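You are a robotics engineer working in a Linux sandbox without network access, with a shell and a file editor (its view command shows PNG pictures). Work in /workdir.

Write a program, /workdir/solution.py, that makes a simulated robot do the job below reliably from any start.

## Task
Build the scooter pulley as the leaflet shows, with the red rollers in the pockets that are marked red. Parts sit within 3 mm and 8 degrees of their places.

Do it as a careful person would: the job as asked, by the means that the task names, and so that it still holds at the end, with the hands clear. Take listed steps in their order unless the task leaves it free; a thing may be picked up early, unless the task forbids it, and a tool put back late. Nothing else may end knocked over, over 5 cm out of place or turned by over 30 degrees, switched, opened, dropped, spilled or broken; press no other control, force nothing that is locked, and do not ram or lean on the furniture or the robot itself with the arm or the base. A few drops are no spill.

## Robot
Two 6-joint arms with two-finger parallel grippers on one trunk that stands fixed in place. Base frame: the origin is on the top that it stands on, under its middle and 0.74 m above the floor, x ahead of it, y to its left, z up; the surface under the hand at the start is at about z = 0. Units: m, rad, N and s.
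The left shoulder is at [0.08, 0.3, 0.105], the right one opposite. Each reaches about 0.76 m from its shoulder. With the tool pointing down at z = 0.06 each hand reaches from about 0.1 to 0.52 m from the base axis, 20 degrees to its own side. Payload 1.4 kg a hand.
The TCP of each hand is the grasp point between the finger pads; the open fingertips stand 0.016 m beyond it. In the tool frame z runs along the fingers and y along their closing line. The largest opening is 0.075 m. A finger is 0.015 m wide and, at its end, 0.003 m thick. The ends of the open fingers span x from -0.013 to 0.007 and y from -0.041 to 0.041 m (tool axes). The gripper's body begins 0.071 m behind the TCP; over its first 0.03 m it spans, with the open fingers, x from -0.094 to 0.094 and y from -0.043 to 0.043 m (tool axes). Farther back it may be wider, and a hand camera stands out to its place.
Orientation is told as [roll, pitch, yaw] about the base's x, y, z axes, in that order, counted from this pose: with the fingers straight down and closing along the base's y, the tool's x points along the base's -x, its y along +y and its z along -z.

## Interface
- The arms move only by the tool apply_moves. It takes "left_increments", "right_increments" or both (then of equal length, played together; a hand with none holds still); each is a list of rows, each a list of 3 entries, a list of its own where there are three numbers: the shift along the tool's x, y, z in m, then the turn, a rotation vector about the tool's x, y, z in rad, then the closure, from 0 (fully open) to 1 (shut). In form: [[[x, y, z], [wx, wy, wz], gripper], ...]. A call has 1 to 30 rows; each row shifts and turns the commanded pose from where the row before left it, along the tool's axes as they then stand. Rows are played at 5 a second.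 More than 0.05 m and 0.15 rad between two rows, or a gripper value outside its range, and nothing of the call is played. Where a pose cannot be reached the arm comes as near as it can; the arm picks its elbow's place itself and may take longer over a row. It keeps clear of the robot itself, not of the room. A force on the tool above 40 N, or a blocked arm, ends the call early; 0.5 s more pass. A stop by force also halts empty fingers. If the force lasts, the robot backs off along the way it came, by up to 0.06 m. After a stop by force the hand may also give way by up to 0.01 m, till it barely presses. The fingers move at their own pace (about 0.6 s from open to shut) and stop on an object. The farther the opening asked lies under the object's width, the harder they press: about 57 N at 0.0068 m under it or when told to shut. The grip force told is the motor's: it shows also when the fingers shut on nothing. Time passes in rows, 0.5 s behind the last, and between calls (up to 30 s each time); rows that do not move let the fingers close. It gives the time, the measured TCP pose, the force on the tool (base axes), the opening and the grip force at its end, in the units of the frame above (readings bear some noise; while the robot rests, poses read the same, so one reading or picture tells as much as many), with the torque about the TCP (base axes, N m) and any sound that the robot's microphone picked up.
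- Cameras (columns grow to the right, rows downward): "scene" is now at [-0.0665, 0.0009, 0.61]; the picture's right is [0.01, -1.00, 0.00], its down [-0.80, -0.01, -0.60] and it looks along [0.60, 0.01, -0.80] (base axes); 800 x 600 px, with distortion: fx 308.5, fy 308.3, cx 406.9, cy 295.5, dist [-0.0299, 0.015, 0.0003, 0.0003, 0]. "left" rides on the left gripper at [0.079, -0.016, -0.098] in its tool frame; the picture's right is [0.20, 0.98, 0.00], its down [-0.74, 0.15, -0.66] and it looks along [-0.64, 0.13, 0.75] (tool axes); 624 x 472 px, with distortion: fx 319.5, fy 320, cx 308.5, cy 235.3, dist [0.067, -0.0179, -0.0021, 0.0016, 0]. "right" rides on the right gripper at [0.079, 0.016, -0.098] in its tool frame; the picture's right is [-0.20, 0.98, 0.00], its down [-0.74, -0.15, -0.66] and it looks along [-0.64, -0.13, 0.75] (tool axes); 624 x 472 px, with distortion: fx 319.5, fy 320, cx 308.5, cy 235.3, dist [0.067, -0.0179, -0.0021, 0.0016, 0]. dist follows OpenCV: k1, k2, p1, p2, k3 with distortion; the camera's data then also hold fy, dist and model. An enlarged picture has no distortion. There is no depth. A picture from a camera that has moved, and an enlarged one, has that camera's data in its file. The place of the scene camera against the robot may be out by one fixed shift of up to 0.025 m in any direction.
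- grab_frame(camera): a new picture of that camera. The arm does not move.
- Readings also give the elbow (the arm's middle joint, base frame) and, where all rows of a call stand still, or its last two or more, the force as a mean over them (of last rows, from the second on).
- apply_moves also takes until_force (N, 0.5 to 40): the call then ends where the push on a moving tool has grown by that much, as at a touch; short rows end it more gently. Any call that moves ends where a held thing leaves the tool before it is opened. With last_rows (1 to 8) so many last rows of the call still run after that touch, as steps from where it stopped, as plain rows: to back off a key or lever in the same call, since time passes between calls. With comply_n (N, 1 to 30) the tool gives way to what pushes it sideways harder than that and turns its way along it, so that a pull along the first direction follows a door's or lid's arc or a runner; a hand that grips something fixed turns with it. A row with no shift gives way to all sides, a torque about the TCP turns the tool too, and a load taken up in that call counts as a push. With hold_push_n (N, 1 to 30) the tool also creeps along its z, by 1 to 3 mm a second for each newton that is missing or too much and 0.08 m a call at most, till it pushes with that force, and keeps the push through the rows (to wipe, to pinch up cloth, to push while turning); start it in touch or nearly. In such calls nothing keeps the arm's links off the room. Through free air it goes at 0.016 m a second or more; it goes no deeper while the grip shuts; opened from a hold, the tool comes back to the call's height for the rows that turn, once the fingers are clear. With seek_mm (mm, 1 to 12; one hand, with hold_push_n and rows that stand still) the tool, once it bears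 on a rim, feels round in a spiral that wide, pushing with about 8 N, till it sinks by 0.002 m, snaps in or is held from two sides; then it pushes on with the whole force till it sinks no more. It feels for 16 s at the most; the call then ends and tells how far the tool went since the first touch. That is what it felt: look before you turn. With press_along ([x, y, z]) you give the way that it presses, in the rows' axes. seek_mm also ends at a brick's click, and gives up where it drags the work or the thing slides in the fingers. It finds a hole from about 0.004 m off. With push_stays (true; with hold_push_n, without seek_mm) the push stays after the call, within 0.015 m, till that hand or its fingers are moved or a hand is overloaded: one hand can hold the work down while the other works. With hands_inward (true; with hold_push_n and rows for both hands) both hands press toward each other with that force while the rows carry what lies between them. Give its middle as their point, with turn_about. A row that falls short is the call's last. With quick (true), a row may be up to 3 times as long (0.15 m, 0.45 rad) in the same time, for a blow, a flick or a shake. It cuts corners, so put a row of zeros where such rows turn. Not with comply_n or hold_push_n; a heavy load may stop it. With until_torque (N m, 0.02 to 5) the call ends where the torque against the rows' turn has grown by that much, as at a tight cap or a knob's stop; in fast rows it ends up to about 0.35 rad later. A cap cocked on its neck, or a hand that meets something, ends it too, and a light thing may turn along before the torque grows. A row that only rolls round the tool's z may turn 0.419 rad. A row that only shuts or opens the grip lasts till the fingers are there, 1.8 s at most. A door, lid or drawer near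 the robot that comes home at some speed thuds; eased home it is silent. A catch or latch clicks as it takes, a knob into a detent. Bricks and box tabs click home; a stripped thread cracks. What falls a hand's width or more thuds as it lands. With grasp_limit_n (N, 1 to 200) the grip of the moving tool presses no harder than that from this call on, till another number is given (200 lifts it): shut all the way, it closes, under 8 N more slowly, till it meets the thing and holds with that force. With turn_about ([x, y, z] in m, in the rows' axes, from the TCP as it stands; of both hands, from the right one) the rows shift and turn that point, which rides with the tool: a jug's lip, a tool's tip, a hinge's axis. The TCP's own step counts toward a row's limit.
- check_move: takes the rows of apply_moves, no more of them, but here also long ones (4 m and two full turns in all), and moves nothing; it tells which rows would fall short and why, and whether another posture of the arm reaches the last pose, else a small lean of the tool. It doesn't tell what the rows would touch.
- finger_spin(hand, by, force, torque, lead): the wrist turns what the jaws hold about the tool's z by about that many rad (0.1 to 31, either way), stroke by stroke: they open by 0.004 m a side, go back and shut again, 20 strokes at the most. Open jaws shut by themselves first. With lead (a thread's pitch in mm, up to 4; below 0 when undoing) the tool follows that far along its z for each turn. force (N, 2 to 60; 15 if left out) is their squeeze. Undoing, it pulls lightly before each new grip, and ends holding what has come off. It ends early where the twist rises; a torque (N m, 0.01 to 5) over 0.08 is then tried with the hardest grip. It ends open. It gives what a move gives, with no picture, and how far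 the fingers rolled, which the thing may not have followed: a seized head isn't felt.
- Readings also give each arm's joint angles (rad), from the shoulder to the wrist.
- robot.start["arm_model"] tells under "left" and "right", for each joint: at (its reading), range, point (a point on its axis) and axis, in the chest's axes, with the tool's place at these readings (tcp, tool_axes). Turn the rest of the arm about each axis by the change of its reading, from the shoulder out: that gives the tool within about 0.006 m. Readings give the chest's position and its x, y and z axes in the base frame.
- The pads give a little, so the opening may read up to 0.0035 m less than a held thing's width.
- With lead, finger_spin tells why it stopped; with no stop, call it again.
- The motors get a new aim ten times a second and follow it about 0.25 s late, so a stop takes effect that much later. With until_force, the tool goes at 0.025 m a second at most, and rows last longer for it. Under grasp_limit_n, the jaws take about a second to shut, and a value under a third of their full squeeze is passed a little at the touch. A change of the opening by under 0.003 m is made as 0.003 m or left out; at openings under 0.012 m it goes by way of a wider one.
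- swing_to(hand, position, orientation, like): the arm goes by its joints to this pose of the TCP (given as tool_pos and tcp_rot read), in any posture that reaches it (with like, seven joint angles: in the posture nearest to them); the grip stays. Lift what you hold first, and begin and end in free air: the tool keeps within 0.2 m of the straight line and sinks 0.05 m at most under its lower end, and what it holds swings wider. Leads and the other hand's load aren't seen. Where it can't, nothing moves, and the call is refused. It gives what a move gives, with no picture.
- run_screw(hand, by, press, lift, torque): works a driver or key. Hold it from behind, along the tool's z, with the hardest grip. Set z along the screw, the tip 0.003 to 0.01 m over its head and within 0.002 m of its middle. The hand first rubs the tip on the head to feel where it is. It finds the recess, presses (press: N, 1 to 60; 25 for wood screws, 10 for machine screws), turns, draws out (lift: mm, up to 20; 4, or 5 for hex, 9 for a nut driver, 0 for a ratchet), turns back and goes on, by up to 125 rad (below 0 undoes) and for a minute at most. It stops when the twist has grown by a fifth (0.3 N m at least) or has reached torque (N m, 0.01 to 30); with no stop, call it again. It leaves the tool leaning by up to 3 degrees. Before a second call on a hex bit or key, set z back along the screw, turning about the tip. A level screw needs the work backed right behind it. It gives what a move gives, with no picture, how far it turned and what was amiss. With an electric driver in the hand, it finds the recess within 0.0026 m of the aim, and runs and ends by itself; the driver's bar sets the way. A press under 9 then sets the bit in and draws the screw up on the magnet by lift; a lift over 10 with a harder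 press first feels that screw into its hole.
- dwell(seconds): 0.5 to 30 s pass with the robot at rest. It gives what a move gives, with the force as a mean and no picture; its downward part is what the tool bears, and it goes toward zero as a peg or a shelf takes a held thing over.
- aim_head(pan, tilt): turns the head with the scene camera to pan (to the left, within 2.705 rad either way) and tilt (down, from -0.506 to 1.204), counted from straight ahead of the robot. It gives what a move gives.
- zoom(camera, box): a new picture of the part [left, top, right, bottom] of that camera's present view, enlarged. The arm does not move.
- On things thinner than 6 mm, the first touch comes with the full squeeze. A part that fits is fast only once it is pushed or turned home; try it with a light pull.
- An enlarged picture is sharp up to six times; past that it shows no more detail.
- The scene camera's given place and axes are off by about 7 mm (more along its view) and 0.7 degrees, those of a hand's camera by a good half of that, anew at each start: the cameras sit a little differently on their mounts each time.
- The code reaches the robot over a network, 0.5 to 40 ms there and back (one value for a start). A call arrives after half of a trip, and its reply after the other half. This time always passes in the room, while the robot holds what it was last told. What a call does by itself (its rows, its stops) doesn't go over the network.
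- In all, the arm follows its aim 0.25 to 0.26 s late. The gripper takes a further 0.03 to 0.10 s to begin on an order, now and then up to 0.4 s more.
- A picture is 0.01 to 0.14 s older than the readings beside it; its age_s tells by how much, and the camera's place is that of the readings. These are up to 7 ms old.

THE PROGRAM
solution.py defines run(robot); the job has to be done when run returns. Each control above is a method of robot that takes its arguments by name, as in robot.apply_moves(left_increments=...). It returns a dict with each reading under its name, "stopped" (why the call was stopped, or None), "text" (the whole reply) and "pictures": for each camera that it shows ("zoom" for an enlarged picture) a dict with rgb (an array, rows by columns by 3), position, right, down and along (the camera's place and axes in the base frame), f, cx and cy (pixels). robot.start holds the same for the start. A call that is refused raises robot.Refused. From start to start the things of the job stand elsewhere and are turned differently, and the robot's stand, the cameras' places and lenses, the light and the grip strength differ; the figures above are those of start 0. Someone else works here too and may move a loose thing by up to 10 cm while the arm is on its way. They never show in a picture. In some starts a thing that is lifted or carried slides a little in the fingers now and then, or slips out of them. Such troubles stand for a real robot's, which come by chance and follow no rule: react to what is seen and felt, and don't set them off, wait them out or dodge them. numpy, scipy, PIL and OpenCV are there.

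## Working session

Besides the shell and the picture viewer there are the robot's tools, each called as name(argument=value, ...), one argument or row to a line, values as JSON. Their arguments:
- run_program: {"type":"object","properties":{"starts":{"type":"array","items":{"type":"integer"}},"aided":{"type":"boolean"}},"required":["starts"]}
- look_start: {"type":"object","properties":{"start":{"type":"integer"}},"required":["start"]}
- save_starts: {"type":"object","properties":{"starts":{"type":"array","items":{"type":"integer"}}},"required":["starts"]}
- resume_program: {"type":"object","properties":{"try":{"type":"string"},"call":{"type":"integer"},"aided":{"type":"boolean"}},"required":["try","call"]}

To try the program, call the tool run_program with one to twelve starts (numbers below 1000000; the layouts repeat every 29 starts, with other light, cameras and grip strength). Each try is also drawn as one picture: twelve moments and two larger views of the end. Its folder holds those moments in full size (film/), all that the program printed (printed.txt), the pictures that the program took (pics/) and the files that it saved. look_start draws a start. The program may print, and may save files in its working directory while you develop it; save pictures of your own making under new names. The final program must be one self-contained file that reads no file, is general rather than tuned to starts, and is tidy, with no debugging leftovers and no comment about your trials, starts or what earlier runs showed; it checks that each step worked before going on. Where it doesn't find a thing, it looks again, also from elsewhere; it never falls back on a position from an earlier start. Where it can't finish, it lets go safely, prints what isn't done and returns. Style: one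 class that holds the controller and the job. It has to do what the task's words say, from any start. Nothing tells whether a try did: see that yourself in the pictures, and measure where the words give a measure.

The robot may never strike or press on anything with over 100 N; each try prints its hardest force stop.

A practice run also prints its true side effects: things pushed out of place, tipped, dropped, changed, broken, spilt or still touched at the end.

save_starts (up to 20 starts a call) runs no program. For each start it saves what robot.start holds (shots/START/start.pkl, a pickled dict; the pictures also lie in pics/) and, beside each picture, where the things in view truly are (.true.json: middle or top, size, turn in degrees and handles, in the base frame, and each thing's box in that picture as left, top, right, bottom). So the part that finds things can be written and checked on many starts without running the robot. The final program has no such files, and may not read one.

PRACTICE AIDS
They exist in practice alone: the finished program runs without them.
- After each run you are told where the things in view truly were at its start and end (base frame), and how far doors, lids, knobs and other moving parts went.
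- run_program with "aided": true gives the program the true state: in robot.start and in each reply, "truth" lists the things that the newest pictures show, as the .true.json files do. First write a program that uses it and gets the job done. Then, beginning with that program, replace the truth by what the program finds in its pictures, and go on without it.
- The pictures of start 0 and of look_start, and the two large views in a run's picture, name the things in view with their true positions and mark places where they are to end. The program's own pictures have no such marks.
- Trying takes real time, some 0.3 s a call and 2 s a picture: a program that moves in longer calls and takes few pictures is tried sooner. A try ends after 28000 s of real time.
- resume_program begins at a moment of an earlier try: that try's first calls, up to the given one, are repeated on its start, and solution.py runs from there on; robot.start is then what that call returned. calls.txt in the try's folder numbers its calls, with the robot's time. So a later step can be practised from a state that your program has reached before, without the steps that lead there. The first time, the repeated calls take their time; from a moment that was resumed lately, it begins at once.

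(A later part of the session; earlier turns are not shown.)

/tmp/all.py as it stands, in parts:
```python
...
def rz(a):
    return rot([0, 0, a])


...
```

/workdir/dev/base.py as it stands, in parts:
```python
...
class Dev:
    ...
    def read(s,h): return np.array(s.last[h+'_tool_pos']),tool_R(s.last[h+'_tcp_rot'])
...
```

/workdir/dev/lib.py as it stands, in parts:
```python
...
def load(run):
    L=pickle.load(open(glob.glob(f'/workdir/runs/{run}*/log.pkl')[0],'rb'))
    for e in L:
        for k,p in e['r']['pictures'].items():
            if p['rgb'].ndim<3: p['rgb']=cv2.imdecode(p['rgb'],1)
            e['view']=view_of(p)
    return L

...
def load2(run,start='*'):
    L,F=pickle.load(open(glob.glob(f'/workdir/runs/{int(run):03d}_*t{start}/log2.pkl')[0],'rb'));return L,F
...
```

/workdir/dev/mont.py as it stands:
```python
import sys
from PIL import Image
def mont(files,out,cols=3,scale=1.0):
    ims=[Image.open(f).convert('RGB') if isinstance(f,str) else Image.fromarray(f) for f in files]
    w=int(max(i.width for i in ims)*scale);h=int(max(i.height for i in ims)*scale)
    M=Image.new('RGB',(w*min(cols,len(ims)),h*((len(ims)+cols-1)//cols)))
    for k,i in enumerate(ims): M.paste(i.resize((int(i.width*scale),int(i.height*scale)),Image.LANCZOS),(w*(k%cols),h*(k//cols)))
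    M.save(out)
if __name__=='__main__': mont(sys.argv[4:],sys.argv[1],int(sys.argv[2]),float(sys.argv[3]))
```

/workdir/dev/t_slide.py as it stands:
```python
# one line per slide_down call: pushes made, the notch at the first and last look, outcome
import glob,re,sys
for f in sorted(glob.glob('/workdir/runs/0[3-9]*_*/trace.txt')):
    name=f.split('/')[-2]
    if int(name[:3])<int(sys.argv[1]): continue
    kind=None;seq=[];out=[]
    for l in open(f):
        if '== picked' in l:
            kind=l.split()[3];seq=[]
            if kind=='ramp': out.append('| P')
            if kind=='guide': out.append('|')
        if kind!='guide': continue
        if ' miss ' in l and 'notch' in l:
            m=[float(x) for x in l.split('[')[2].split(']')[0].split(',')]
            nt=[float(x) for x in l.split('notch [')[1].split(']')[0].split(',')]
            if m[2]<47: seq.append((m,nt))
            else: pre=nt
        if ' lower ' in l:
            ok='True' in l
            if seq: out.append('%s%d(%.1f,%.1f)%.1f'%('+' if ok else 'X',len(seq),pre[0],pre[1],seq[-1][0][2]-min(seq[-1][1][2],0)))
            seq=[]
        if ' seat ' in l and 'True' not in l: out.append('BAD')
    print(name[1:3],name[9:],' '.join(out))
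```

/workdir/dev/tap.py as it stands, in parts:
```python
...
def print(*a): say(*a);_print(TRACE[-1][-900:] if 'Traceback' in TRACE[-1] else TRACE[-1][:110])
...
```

run_program(
  starts=[63,64,65,66,67,68,69,71,73,74,76,84],
  aided=true,
)

```text
start 63: the program ran to its end; ended at 520 s after 317 calls; force stops 0; side effects: none; picture: runs/035_start63/film.png
truly, at the start (base frame, m): red roller middle [0.278, 0.125, 0.024], turned -46.0 degrees; yellow roller middle [0.456, 0.3, 0.024], turned -46.0 degrees; red roller middle [0.238, 0.087, 0.024], turned -46.0 degrees; yellow roller middle [0.496, 0.339, 0.024], turned -46.0 degrees; red roller middle [0.199, 0.048, 0.024], turned -46.0 degrees; yellow roller middle [0.535, 0.377, 0.024], turned -46.0 degrees; pulley boss middle [0.485, 0.22, 0.029], turned 75.0 degrees; ramp plate middle [0.619, 0.291, 0.03], turned -136.0 degrees; guide shoe middle [0.617, 0.181, 0.023], turned -7.0 degrees; guide shoe middle [0.446, -0.002, 0.023], turned -179.0 degrees; guide shoe middle [0.212, -0.027, 0.023], turned 91.0 degrees; pulley sheave middle [0.413, 0.166, 0.037], turned -136.0 degrees; pulley board middle [0.427, 0.152, 0.015], turned -136.0 degrees; leaflet middle [0.628, -0.019, 0.133], turned -136.0 degrees
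truly, at the end (base frame, m): yellow roller middle [0.42, 0.141, 0.034], turned -74.0 degrees; yellow roller middle [0.431, 0.184, 0.034], turned 45.0 degrees; yellow roller middle [0.388, 0.172, 0.034], turned 166.0 degrees; pulley boss middle [0.413, 0.166, 0.029], turned 80.0 degrees; ramp plate middle [0.413, 0.166, 0.051], turned -135.0 degrees; guide shoe middle [0.452, 0.176, 0.049], turned 15.0 degrees; guide shoe middle [0.384, 0.194, 0.049], turned 135.0 degrees; guide shoe middle [0.403, 0.127, 0.049], turned -105.0 degrees
[315] The pulley is built.

start 64: the program ran to its end; ended at 689 s after 420 calls; force stops 0; side effects: none; picture: runs/035_start64/film.png
truly, at the start (base frame, m): red roller middle [0.207, 0.149, 0.024], turned 2.0 degrees; yellow roller middle [0.197, 0.399, 0.024], turned 2.0 degrees; red roller middle [0.209, 0.094, 0.024], turned 2.0 degrees; yellow roller middle [0.195, 0.454, 0.024], turned 2.0 degrees; red roller middle [0.211, 0.039, 0.024], turned 2.0 degrees; yellow roller middle [0.193, 0.509, 0.024], turned 2.0 degrees; pulley boss middle [0.42, 0.165, 0.029], turned -43.0 degrees; ramp plate middle [0.313, 0.514, 0.03], turned -88.0 degrees; guide shoe middle [0.332, 0.188, 0.023], turned -24.0 degrees; guide shoe middle [0.347, 0.398, 0.023], turned -155.0 degrees; guide shoe middle [0.405, 0.053, 0.023], turned -43.0 degrees; pulley sheave middle [0.267, 0.277, 0.037], turned -88.0 degrees; pulley board middle [0.287, 0.278, 0.015], turned -88.0 degrees; leaflet middle [0.542, 0.288, 0.133], turned -88.0 degrees
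truly, at the end (base frame, m): yellow roller middle [0.289, 0.264, 0.034], turned -30.0 degrees; yellow roller middle [0.245, 0.263, 0.034], turned -148.0 degrees; yellow roller middle [0.267, 0.302, 0.034], turned 90.0 degrees; pulley boss middle [0.268, 0.277, 0.029], turned -49.0 degrees; ramp plate middle [0.267, 0.277, 0.051], turned -89.0 degrees; guide shoe middle [0.288, 0.242, 0.049], turned -59.0 degrees; guide shoe middle [0.287, 0.312, 0.049], turned 61.0 degrees; guide shoe middle [0.227, 0.276, 0.049], turned -179.0 degrees; pulley sheave middle [0.267, 0.276, 0.037], turned -89.0 degrees; pulley board middle [0.287, 0.278, 0.015], turned -88.0 degrees
[417] The pulley is built.

start 65: the program ran to its end; ended at 549 s after 329 calls; force stops 0; side effects: none; picture: runs/035_start65/film.png
truly, at the start (base frame, m): red roller middle [0.262, 0.093, 0.024], turned -43.0 degrees; yellow roller middle [0.434, 0.274, 0.024], turned -43.0 degrees; red roller middle [0.225, 0.053, 0.024], turned -43.0 degrees; yellow roller middle [0.472, 0.315, 0.024], turned -43.0 degrees; red roller middle [0.187, 0.013, 0.024], turned -43.0 degrees; yellow roller middle [0.509, 0.355, 0.024], turned -43.0 degrees; pulley boss middle [0.313, 0.041, 0.029], turned 162.0 degrees; ramp plate middle [0.597, 0.272, 0.03], turned -133.0 degrees; guide shoe middle [0.563, 0.101, 0.023], turned -84.0 degrees; guide shoe middle [0.358, -0.088, 0.023], turned -43.0 degrees; guide shoe middle [0.276, -0.139, 0.023], turned 39.0 degrees; pulley sheave middle [0.396, 0.139, 0.037], turned -133.0 degrees; pulley board middle [0.41, 0.125, 0.015], turned -133.0 degrees; leaflet middle [0.595, -0.05, 0.133], turned -133.0 degrees
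truly, at the end (base frame, m): yellow roller middle [0.371, 0.143, 0.034], turned 169.0 degrees; yellow roller middle [0.413, 0.157, 0.034], turned 48.0 degrees; yellow roller middle [0.404, 0.113, 0.034], turned 108.0 degrees; pulley boss middle [0.395, 0.138, 0.029], turned 160.0 degrees; ramp plate middle [0.395, 0.138, 0.051], turned -131.0 degrees; guide shoe middle [0.387, 0.099, 0.049], turned -102.0 degrees; guide shoe middle [0.365, 0.165, 0.049], turned 138.0 degrees; guide shoe middle [0.433, 0.151, 0.049], turned 18.0 degrees
[326] The pulley is built.

start 66: the program ran to its end; ended at 555 s after 320 calls; force stops 0; side effects: none; picture: runs/035_start66/film.png
truly, at the start (base frame, m): red roller middle [0.252, 0.085, 0.024], turned -42.0 degrees; yellow roller middle [0.419, 0.271, 0.024], turned -42.0 degrees; red roller middle [0.215, 0.045, 0.024], turned -42.0 degrees; yellow roller middle [0.456, 0.312, 0.024], turned -42.0 degrees; red roller middle [0.179, 0.004, 0.024], turned -42.0 degrees; yellow roller middle [0.493, 0.353, 0.024], turned -42.0 degrees; pulley boss middle [0.273, -0.018, 0.029], turned 173.0 degrees; ramp plate middle [0.582, 0.273, 0.03], turned -132.0 degrees; guide shoe middle [0.527, 0.075, 0.023], turned 93.0 degrees; guide shoe middle [0.332, 0.004, 0.023], turned 93.0 degrees; guide shoe middle [0.316, -0.12, 0.023], turned -91.0 degrees; pulley sheave middle [0.384, 0.135, 0.037], turned -132.0 degrees; pulley board middle [0.399, 0.121, 0.015], turned -132.0 degrees; leaflet middle [0.575, -0.066, 0.133], turned -132.0 degrees
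truly, at the end (base frame, m): yellow roller middle [0.359, 0.139, 0.034], turned 169.0 degrees; yellow roller middle [0.401, 0.154, 0.034], turned 49.0 degrees; yellow roller middle [0.392, 0.11, 0.034], turned -71.0 degrees; pulley boss middle [0.384, 0.135, 0.029], turned 178.0 degrees; ramp plate middle [0.385, 0.135, 0.051], turned -131.0 degrees; guide shoe middle [0.377, 0.095, 0.049], turned -102.0 degrees; guide shoe middle [0.354, 0.161, 0.049], turned 139.0 degrees; guide shoe middle [0.423, 0.148, 0.049], turned 19.0 degrees
[317] The pulley is built.

start 67: the program ran to its end; ended at 652 s after 417 calls; force stops 0; side effects: none; picture: runs/035_start67/film.png
truly, at the start (base frame, m): red roller middle [0.209, 0.144, 0.024], turned 1.0 degrees; yellow roller middle [0.206, 0.394, 0.024], turned 1.0 degrees; red roller middle [0.21, 0.089, 0.024], turned 1.0 degrees; yellow roller middle [0.205, 0.449, 0.024], turned 1.0 degrees; red roller middle [0.21, 0.034, 0.024], turned 1.0 degrees; yellow roller middle [0.204, 0.504, 0.024], turned 1.0 degrees; pulley boss middle [0.401, 0.251, 0.029], turned -136.0 degrees; ramp plate middle [0.325, 0.506, 0.03], turned -89.0 degrees; guide shoe middle [0.353, 0.323, 0.023], turned -107.0 degrees; guide shoe middle [0.364, 0.198, 0.023], turned 90.0 degrees; guide shoe middle [0.246, 0.011, 0.023], turned -35.0 degrees; pulley sheave middle [0.272, 0.27, 0.037], turned -89.0 degrees; pulley board middle [0.292, 0.27, 0.015], turned -89.0 degrees
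truly, at the end (base frame, m): yellow roller middle [0.293, 0.257, 0.034], turned -33.0 degrees; yellow roller middle [0.273, 0.297, 0.034], turned -91.0 degrees; pulley boss middle [0.272, 0.27, 0.029], turned -136.0 degrees; ramp plate middle [0.272, 0.271, 0.051], turned -92.0 degrees; guide shoe middle [0.291, 0.235, 0.049], turned -62.0 degrees; guide shoe middle [0.294, 0.305, 0.049], turned 58.0 degrees; guide shoe middle [0.232, 0.272, 0.049], turned 178.0 degrees; pulley sheave middle [0.272, 0.271, 0.037], turned -92.0 degrees
[60] Setback: the red roller is no longer where it was seen
[413] The pulley is built.

start 68: the program ran to its end; ended at 584 s after 369 calls; force stops 0; side effects: none; picture: runs/035_start68/film.png
truly, at the start (base frame, m): red roller middle [0.215, 0.148, 0.024], turned -1.0 degrees; yellow roller middle [0.218, 0.398, 0.024], turned -1.0 degrees; red roller middle [0.214, 0.093, 0.024], turned -1.0 degrees; yellow roller middle [0.219, 0.453, 0.024], turned -1.0 degrees; red roller middle [0.213, 0.038, 0.024], turned -1.0 degrees; yellow roller middle [0.22, 0.508, 0.024], turned -1.0 degrees; pulley boss middle [0.384, 0.33, 0.029], turned 143.0 degrees; ramp plate middle [0.34, 0.506, 0.03], turned -91.0 degrees; guide shoe middle [0.394, 0.121, 0.023], turned -50.0 degrees; guide shoe middle [0.41, 0.184, 0.023], turned -128.0 degrees; guide shoe middle [0.296, 0.014, 0.023], turned 10.0 degrees; pulley sheave middle [0.282, 0.272, 0.037], turned -91.0 degrees; pulley board middle [0.302, 0.272, 0.015], turned -91.0 degrees
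truly, at the end (base frame, m): yellow roller middle [0.26, 0.259, 0.034], turned -152.0 degrees; yellow roller middle [0.304, 0.259, 0.034], turned -31.0 degrees; pulley boss middle [0.282, 0.272, 0.029], turned 144.0 degrees; ramp plate middle [0.282, 0.272, 0.051], turned -91.0 degrees; guide shoe middle [0.303, 0.307, 0.049], turned 59.0 degrees; guide shoe middle [0.242, 0.272, 0.049], turned 180.0 degrees; guide shoe middle [0.302, 0.236, 0.049], turned -61.0 degrees; pulley sheave middle [0.282, 0.271, 0.037], turned -91.0 degrees
[365] The pulley is built.

start 69: the program ran to its end; ended at 615 s after 356 calls; force stops 0; side effects: none; picture: runs/035_start69/film.png
truly, at the start (base frame, m): red roller middle [0.236, 0.08, 0.024], turned -43.0 degrees; yellow roller middle [0.407, 0.263, 0.024], turned -43.0 degrees; red roller middle [0.198, 0.04, 0.024], turned -43.0 degrees; yellow roller middle [0.445, 0.303, 0.024], turned -43.0 degrees; red roller middle [0.161, 0.0, 0.024], turned -43.0 degrees; yellow roller middle [0.482, 0.343, 0.024], turned -43.0 degrees; pulley boss middle [0.462, 0.024, 0.029], turned -158.0 degrees; ramp plate middle [0.57, 0.261, 0.03], turned -133.0 degrees; guide shoe middle [0.392, -0.034, 0.023], turned -143.0 degrees; guide shoe middle [0.44, 0.208, 0.023], turned 17.0 degrees; guide shoe middle [0.214, -0.103, 0.023], turned -171.0 degrees; pulley sheave middle [0.369, 0.127, 0.037], turned -133.0 degrees; pulley board middle [0.384, 0.113, 0.015], turned -133.0 degrees; leaflet middle [0.578, -0.055, 0.133], turned -135.0 degrees
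truly, at the end (base frame, m): yellow roller middle [0.344, 0.132, 0.034], turned -12.0 degrees; yellow roller middle [0.387, 0.146, 0.034], turned 48.0 degrees; yellow roller middle [0.377, 0.102, 0.034], turned -71.0 degrees; pulley boss middle [0.369, 0.126, 0.029], turned -165.0 degrees; ramp plate middle [0.369, 0.127, 0.051], turned -132.0 degrees; guide shoe middle [0.36, 0.087, 0.049], turned -102.0 degrees; guide shoe middle [0.408, 0.139, 0.049], turned 17.0 degrees; guide shoe middle [0.339, 0.154, 0.049], turned 137.0 degrees
[80] Setback: the red roller is no longer where it was seen
[354] The pulley is built.

start 71: the program ran to its end; ended at 617 s after 362 calls; force stops 0; side effects: none; picture: runs/035_start71/film.png
truly, at the start (base frame, m): red roller middle [0.294, 0.116, 0.024], turned -48.0 degrees; yellow roller middle [0.481, 0.282, 0.024], turned -48.0 degrees; red roller middle [0.253, 0.08, 0.024], turned -48.0 degrees; yellow roller middle [0.522, 0.319, 0.024], turned -48.0 degrees; red roller middle [0.212, 0.043, 0.024], turned -48.0 degrees; yellow roller middle [0.563, 0.355, 0.024], turned -48.0 degrees; pulley boss middle [0.492, 0.009, 0.029], turned 124.0 degrees; ramp plate middle [0.643, 0.265, 0.03], turned -138.0 degrees; guide shoe middle [0.625, 0.137, 0.023], turned -125.0 degrees; guide shoe middle [0.408, -0.049, 0.023], turned -12.0 degrees; guide shoe middle [0.195, -0.058, 0.023], turned -121.0 degrees; pulley sheave middle [0.431, 0.15, 0.037], turned -138.0 degrees; pulley board middle [0.444, 0.135, 0.015], turned -138.0 degrees; leaflet middle [0.613, -0.055, 0.133], turned -138.0 degrees
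truly, at the end (base frame, m): yellow roller middle [0.407, 0.159, 0.034], turned 159.0 degrees; yellow roller middle [0.45, 0.168, 0.034], turned 41.0 degrees; yellow roller middle [0.435, 0.126, 0.034], turned 101.0 degrees; pulley boss middle [0.431, 0.15, 0.029], turned 145.0 degrees; ramp plate middle [0.431, 0.15, 0.051], turned -19.0 degrees; guide shoe middle [0.404, 0.181, 0.049], turned 130.0 degrees; guide shoe middle [0.47, 0.158, 0.049], turned 12.0 degrees; guide shoe middle [0.418, 0.112, 0.049], turned -109.0 degrees
[81] Setback: the red roller is no longer where it was seen
[359] The pulley is built.

start 73: the program ran to its end; ended at 546 s after 320 calls; force stops 0; side effects: none; picture: runs/035_start73/film.png
truly, at the start (base frame, m): red roller middle [0.25, 0.09, 0.024], turned -39.0 degrees; yellow roller middle [0.408, 0.284, 0.024], turned -39.0 degrees; red roller middle [0.216, 0.047, 0.024], turned -39.0 degrees; yellow roller middle [0.443, 0.327, 0.024], turned -39.0 degrees; red roller middle [0.181, 0.005, 0.024], turned -39.0 degrees; yellow roller middle [0.477, 0.369, 0.024], turned -39.0 degrees; pulley boss middle [0.393, -0.071, 0.029], turned 138.0 degrees; ramp plate middle [0.571, 0.293, 0.03], turned -129.0 degrees; guide shoe middle [0.273, 0.0, 0.023], turned -92.0 degrees; guide shoe middle [0.463, 0.095, 0.023], turned 125.0 degrees; guide shoe middle [0.14, -0.065, 0.023], turned -127.0 degrees; pulley sheave middle [0.38, 0.146, 0.037], turned -129.0 degrees; pulley board middle [0.395, 0.133, 0.015], turned -129.0 degrees; leaflet middle [0.593, -0.027, 0.133], turned -129.0 degrees
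truly, at the end (base frame, m): yellow roller middle [0.354, 0.15, 0.034], turned 171.0 degrees; yellow roller middle [0.396, 0.165, 0.034], turned 51.0 degrees; yellow roller middle [0.389, 0.122, 0.034], turned -68.0 degrees; pulley boss middle [0.38, 0.146, 0.029], turned 151.0 degrees; ramp plate middle [0.38, 0.145, 0.051], turned -129.0 degrees; guide shoe middle [0.373, 0.105, 0.049], turned -99.0 degrees; guide shoe middle [0.349, 0.171, 0.049], turned 140.0 degrees; guide shoe middle [0.418, 0.16, 0.049], turned 20.0 degrees
[317] The pulley is built.

start 74: the program ran to its end; ended at 606 s after 345 calls; force stops 0; side effects: none; picture: runs/035_start74/film.png
truly, at the start (base frame, m): red roller middle [0.441, -0.322, 0.024], turned 48.0 degrees; yellow roller middle [0.254, -0.156, 0.024], turned 48.0 degrees; red roller middle [0.482, -0.358, 0.024], turned 48.0 degrees; yellow roller middle [0.213, -0.119, 0.024], turned 48.0 degrees; red roller middle [0.523, -0.395, 0.024], turned 48.0 degrees; yellow roller middle [0.172, -0.082, 0.024], turned 48.0 degrees; pulley boss middle [0.585, -0.247, 0.029], turned 105.0 degrees; ramp plate middle [0.252, 0.008, 0.03], turned -42.0 degrees; guide shoe middle [0.402, -0.097, 0.023], turned 54.0 degrees; guide shoe middle [0.509, -0.096, 0.023], turned -111.0 degrees; guide shoe middle [0.629, -0.367, 0.023], turned 150.0 degrees; pulley sheave middle [0.391, -0.19, 0.037], turned -42.0 degrees; pulley board middle [0.404, -0.175, 0.015], turned -42.0 degrees; leaflet middle [0.561, 0.03, 0.133], turned -43.0 degrees
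truly, at the end (base frame, m): pulley boss middle [0.391, -0.19, 0.029], turned 107.0 degrees; ramp plate middle [0.391, -0.19, 0.051], turned -41.0 degrees; guide shoe middle [0.377, -0.152, 0.049], turned 109.0 degrees; guide shoe middle [0.364, -0.221, 0.049], turned -131.0 degrees; guide shoe middle [0.43, -0.197, 0.049], turned -11.0 degrees
[38] Setback: the boss is no longer where it was seen
[343] The pulley is built.

start 76: the program ran to its end; ended at 597 s after 343 calls; force stops 0; side effects: none; picture: runs/035_start76/film.png
truly, at the start (base frame, m): red roller middle [0.26, 0.099, 0.024], turned -41.0 degrees; yellow roller middle [0.424, 0.288, 0.024], turned -41.0 degrees; red roller middle [0.223, 0.058, 0.024], turned -41.0 degrees; yellow roller middle [0.46, 0.329, 0.024], turned -41.0 degrees; red roller middle [0.187, 0.016, 0.024], turned -41.0 degrees; yellow roller middle [0.496, 0.371, 0.024], turned -41.0 degrees; pulley boss middle [0.383, -0.039, 0.029], turned 51.0 degrees; ramp plate middle [0.587, 0.291, 0.03], turned -131.0 degrees; guide shoe middle [0.259, -0.011, 0.023], turned 150.0 degrees; guide shoe middle [0.307, 0.091, 0.023], turned -119.0 degrees; guide shoe middle [0.187, -0.104, 0.023], turned 103.0 degrees; pulley sheave middle [0.391, 0.151, 0.037], turned -131.0 degrees; pulley board middle [0.406, 0.137, 0.015], turned -131.0 degrees; leaflet middle [0.594, -0.046, 0.133], turned -131.0 degrees
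truly, at the end (base frame, m): yellow roller middle [0.399, 0.126, 0.034], turned -70.0 degrees; yellow roller middle [0.366, 0.155, 0.034], turned 169.0 degrees; yellow roller middle [0.408, 0.17, 0.034], turned 49.0 degrees; pulley boss middle [0.391, 0.151, 0.029], turned 55.0 degrees; ramp plate middle [0.391, 0.15, 0.051], turned -131.0 degrees; guide shoe middle [0.361, 0.177, 0.049], turned 138.0 degrees; guide shoe middle [0.383, 0.111, 0.049], turned -102.0 degrees; guide shoe middle [0.429, 0.163, 0.049], turned 18.0 degrees
[42] Setback: a move ended early: stopped in row 5 (left hand): the held thing left the tool; the commanded po
[341] The pulley is built.

start 84: the program ran to its end; ended at 573 s after 347 calls; force stops 0; side effects: none; picture: runs/035_start84/film.png
truly, at the start (base frame, m): red roller middle [0.205, 0.031, 0.024], turned -41.0 degrees; yellow roller middle [0.37, 0.219, 0.024], turned -41.0 degrees; red roller middle [0.169, -0.011, 0.024], turned -41.0 degrees; yellow roller middle [0.406, 0.26, 0.024], turned -41.0 degrees; red roller middle [0.133, -0.052, 0.024], turned -41.0 degrees; yellow roller middle [0.443, 0.301, 0.024], turned -41.0 degrees; pulley boss middle [0.313, -0.124, 0.029], turned -56.0 degrees; ramp plate middle [0.533, 0.222, 0.03], turned -131.0 degrees; guide shoe middle [0.328, -0.09, 0.023], turned -119.0 degrees; guide shoe middle [0.487, 0.046, 0.023], turned -36.0 degrees; guide shoe middle [0.176, -0.111, 0.023], turned 87.0 degrees; pulley sheave middle [0.337, 0.082, 0.037], turned -131.0 degrees; pulley board middle [0.352, 0.068, 0.015], turned -131.0 degrees; leaflet middle [0.533, -0.115, 0.133], turned -131.0 degrees
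truly, at the end (base frame, m): yellow roller middle [0.354, 0.1, 0.034], turned -134.0 degrees; yellow roller middle [0.343, 0.057, 0.034], turned -78.0 degrees; yellow roller middle [0.312, 0.087, 0.034], turned 164.0 degrees; pulley boss middle [0.336, 0.081, 0.029], turned -72.0 degrees; ramp plate middle [0.337, 0.081, 0.051], turned -134.0 degrees; guide shoe middle [0.327, 0.042, 0.049], turned -104.0 degrees; guide shoe middle [0.376, 0.092, 0.049], turned 15.0 degrees; guide shoe middle [0.308, 0.109, 0.049], turned 135.0 degrees
[344] The pulley is built.
```

```bash
cd /workdir && cp -r src bak/src_035 && cat > /tmp/t.py <<'EOF'
exec(open('/workdir/dev/lib.py').read())
L,F=load2('035','76')
print(L[0]['r']['truth'][0]);print([x for x in L[0]['r']['truth'] if 'sheave' in x['name']])
for n in range(38,48): print(n,L[n]['name'],[l for l in L[n]['r']['text'].split('\n') if 'sound' in l or 'stopp' in l or 'thud' in l])
EOF
python /tmp/t.py; cat dev/stat.py; python dev/stat.py 35; python dev/t_slide.py 35
```

```text
{'name': 'red roller', 'centre': [0.26, 0.099, 0.024], 'size': [0.018, 0.018, 0.014], 'yaw': -41.0, 'tilt': 90, 'foot_top_z': [0.015, 0.033]}
[{'name': 'pulley sheave', 'centre': [0.391, 0.151, 0.037], 'size': [0.104, 0.104, 0.043], 'yaw': -131.0, 'tilt': 0, 'foot_top_z': [0.015, 0.058]}]
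38 zoom []
39 apply_moves []
40 apply_moves []
41 apply_moves []
42 apply_moves ['stopped in row 5 (left hand): the held thing left the tool; the commanded pose is now the measured one']
43 apply_moves []
44 apply_moves []
45 apply_moves []
46 apply_moves []
47 swing_to []
import sys,glob,re
for f in sorted(glob.glob(f'/workdir/runs/{int(sys.argv[1]):03d}_*/trace.txt')):
    out=[]
    for l in open(f):
        if '== picked' in l:
            w=l.split();out.append(' '+w[3][:2]+('R' if 'right' in w else '')+('*' if 'RELAY' in l else '')+(l.split('cost ')[1][:3] if w[3]=='guide' else '')+':')
        elif ' miss ' in l:
            z=float(l.split('[')[2].split(',')[2]);out.append('v' if 'gu' in [o for o in out if ':' in o][-1] and z<49.5 else '.')
        elif 'lower False' in l: out.append('F')
        elif 'seat False' in l: out.append('!')
        elif 'Setback' in l: out.append('S')
        elif 'noskim' in l: out.append('x')
        if 'SLID' in l and 's' not in out[-3:]: out.append('s')
    print(f.split('/')[-2],''.join(out)[:330])
035_start63  bo:... re:.... re:... re:... ye:.... ye:... ye:... ra:.... gu0.5:...v gu0.9:..v gu*7.5: gu0.4:..vv
035_start64  bo:.... re:... re:... re:.... ye:.... ye:.... ye:... ra:..... gu0.5:...vv gu2.3:..vvvvvvF.v gu*4.7: gu0.7:x..v
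035_start65  bo:...... re:... re:.... re:... ye:.... ye:... ye:..... ra:.... gu0.9:..vv gu0.8:...v gu*4.9: gu0.6:..v
035_start66  bo:.... re:..... re:.... re:... ye:... ye:.... ye:.... ra:...s. gu0.9:..v gu0.5:...vv gu1.0:...vv
035_start67  bo:.....S re:... re:... re:... ye:.... ye:... ye:... ra:..... gu0.3:..v gu0.4:..vv gu*4.6: gu0.7:..vvvvv
035_start68  bo:... re:... re:... re:... ye:... ye:... ye:... ra:... gu0.3:..v gu0.3:..v gu0.2:..vvvvv
035_start69  bo:.... re:...S re:......F.. re:.... ye:.... ye:... ye:....s. ra:..... gu0.4:..vvv gu0.6:...vvv gu0.5:..vv
035_start71  bo:.... re:...S re:... re:... ye:... ye:... ye:.... ra:....... gu1.2:...v gu1.3:..vv gu*8.3: gu0.6:..vvv
035_start73  bo:.... re:... re:... re:.... ye:... ye:.... ye:.... ra:..s.. gu0.3:..v gu0.5:...vvv gu0.8:..v
035_start74 S boR:.... reR:... reR:... reR:... yeR:... yeR:... yeR:.... raR:....... guR0.4:..v guR1.3:...vv guR*6.8: guR0.8:..vv
035_start76  bo:S bo:.... re:... re:.... re:... ye:... ye:... ye:... ra:....s. gu0.2:..v gu0.5:...v gu*4.6: gu0.7:..vv
035_start84  boR:.... reR:.... reR:.... reR:... ye:.... ye:.... ye:... ra:....s gu0.5:..v gu0.9:..vv gu0.6:...v
35 63 | P | +1(-0.0,-0.0)33.5 | +1(0.1,-0.0)34.3 | | +2(0.4,0.3)34.0
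35 64 | P | +2(0.1,-0.1)34.4 | X6(-0.5,-1.1)39.1 +1(-0.7,-0.3)34.9 | | +1(0.3,-1.3)33.9
35 65 | P | +2(0.5,0.4)34.0 | +1(0.1,0.3)34.7 | | +1(0.4,0.1)34.4
35 66 | P | +1(0.9,0.7)36.4 | +2(0.0,-0.8)33.9 | +2(-0.5,1.6)35.2
35 67 | P | +1(0.7,-0.1)35.1 | +2(-0.5,1.0)35.5 | | +5(0.1,-1.3)33.6
35 68 | P | +1(0.3,0.2)35.2 | +1(0.3,-0.4)33.4 | +5(-0.4,0.0)34.4
35 69 | P | +3(-0.3,-0.2)35.3 | +3(0.2,0.1)33.6 | +2(0.5,0.5)34.6
35 71 | P | +1(-0.0,0.0)35.0 | +2(-0.0,0.4)35.0 | | +3(0.4,0.4)34.6
35 73 | P | +1(0.2,0.4)34.7 | +3(0.2,0.4)34.5 | +1(0.2,0.4)33.7
35 74 | P | +1(0.1,-0.4)35.2 | +2(-0.2,-0.2)34.3 | | +2(0.2,0.9)35.0
35 76 | P | +1(-0.4,0.0)34.6 | +1(0.2,-0.2)34.4 | | +2(0.3,0.3)34.0
35 84 | P | +1(-0.1,0.2)34.7 | +2(0.2,-0.3)34.6 | +1(0.1,0.3)34.2
```

```bash
cd /workdir && cat > dev/verdict.py <<'EOF'
# verdict.py run : from the truth in an aided log: last seen state of each pocket, and of boss, plate and shoes; sounds
exec(open('/workdir/dev/lib.py').read())
for f in sorted(glob.glob(f'/workdir/runs/{int(sys.argv[1]):03d}_*/log2.pkl')):
    L,F=pickle.load(open(f,'rb'));sh=None;last={};sounds=[];force=0;first=None
    for n,e in enumerate(L):
        r=e['r'] or {}
        sounds+=[(n,l) for l in r.get('text','').split('\n') if 'sound' in l or 'heard' in l or 'thud' in l]
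        force=max([force]+[np.linalg.norm(r[k]) for k in r if k.endswith('contact_force')])
        t=r.get('truth') or []
        sh=next((x for x in t if 'sheave' in x['name']),sh);first=first or sh
        for x in t:
            if not sh: continue
            p=rz(-np.radians(sh['yaw']))@(np.array(x['centre'])-sh['centre'])*1e3;p[2]=x['centre'][2]*1e3;a=np.degrees(np.arctan2(p[1],p[0]));y=x['yaw']-sh['yaw']
            if np.hypot(*p[:2])>52: continue
            w=lambda v,m:abs((v+m/2)%m-m/2)
            if 'roller' in x['name']: k=round(a/60)%6;key='RY'[k%2]+str(k);home=rz(k*np.pi/3)@[25.2,0,34];turn=max(w(y-60*k,180),abs(x['tilt']-90))+99*(x['name'][0]!='ry'[k%2])
            elif 'shoe' in x['name']: k=round((a-30)/120)%3;key='S'+str(k);home=rz(np.radians(30+120*k))@[40.5,0,49];turn=max(w(y-30-120*k,360),x['tilt'])
            elif 'plate' in x['name']: key='P';home=[0,0,50.5];turn=max(w(y,120),x['tilt'])
            elif 'boss' in x['name']: key='B';home=[0,0,29];turn=w(x['tilt'],180)
            else: continue
            last[key]=(np.linalg.norm(p-home),turn,n)
    bad={k:v for k,v in last.items() if v[0]>2.2 or v[1]>6}
    print(f.split('/')[-2],'OK' if len(last)==11 and not bad else ('CHECK',sorted(last),bad),'worst %.1f mm %.0f deg'%(max([v[0] for v in last.values()]+[0]),max([v[1] for v in last.values()]+[0])),'sheave turned',sh['yaw']-first['yaw'],'force %.0f'%force,sounds[:3])
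EOF
python dev/verdict.py 35; python dev/verdict.py 34
```

```text
035_start63 OK worst 1.2 mm 2 deg sheave turned 1.0 force 6 []
035_start64 OK worst 1.4 mm 1 deg sheave turned -1.0 force 7 []
035_start65 OK worst 1.6 mm 2 deg sheave turned 1.0 force 6 []
035_start66 OK worst 1.5 mm 1 deg sheave turned 1.0 force 6 []
035_start67 OK worst 1.2 mm 1 deg sheave turned -3.0 force 7 []
035_start68 OK worst 1.3 mm 1 deg sheave turned 0.0 force 7 []
035_start69 OK worst 1.6 mm 2 deg sheave turned 1.0 force 8 []
035_start71 OK worst 1.1 mm 2 deg sheave turned -1.0 force 6 []
035_start73 OK worst 1.4 mm 2 deg sheave turned 0.0 force 7 []
035_start74 OK worst 1.1 mm 3 deg sheave turned 1.0 force 6 []
035_start76 OK worst 1.4 mm 1 deg sheave turned 0.0 force 4 []
035_start84 OK worst 1.1 mm 4 deg sheave turned -3.0 force 5 []
034_start31 OK worst 1.3 mm 0 deg sheave turned -3.0 force 5 []
034_start55 OK worst 1.5 mm 1 deg sheave turned -2.0 force 7 []
034_start61 OK worst 1.0 mm 2 deg sheave turned 0.0 force 6 []
034_start62 OK worst 1.8 mm 1 deg sheave turned 1.0 force 6 []
034_start70 OK worst 1.5 mm 2 deg sheave turned -1.0 force 6 []
034_start72 OK worst 1.1 mm 2 deg sheave turned -1.0 force 5 []
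034_start75 OK worst 1.2 mm 2 deg sheave turned -1.0 force 6 []
034_start88 OK worst 1.3 mm 2 deg sheave turned 1.0 force 8 []
```

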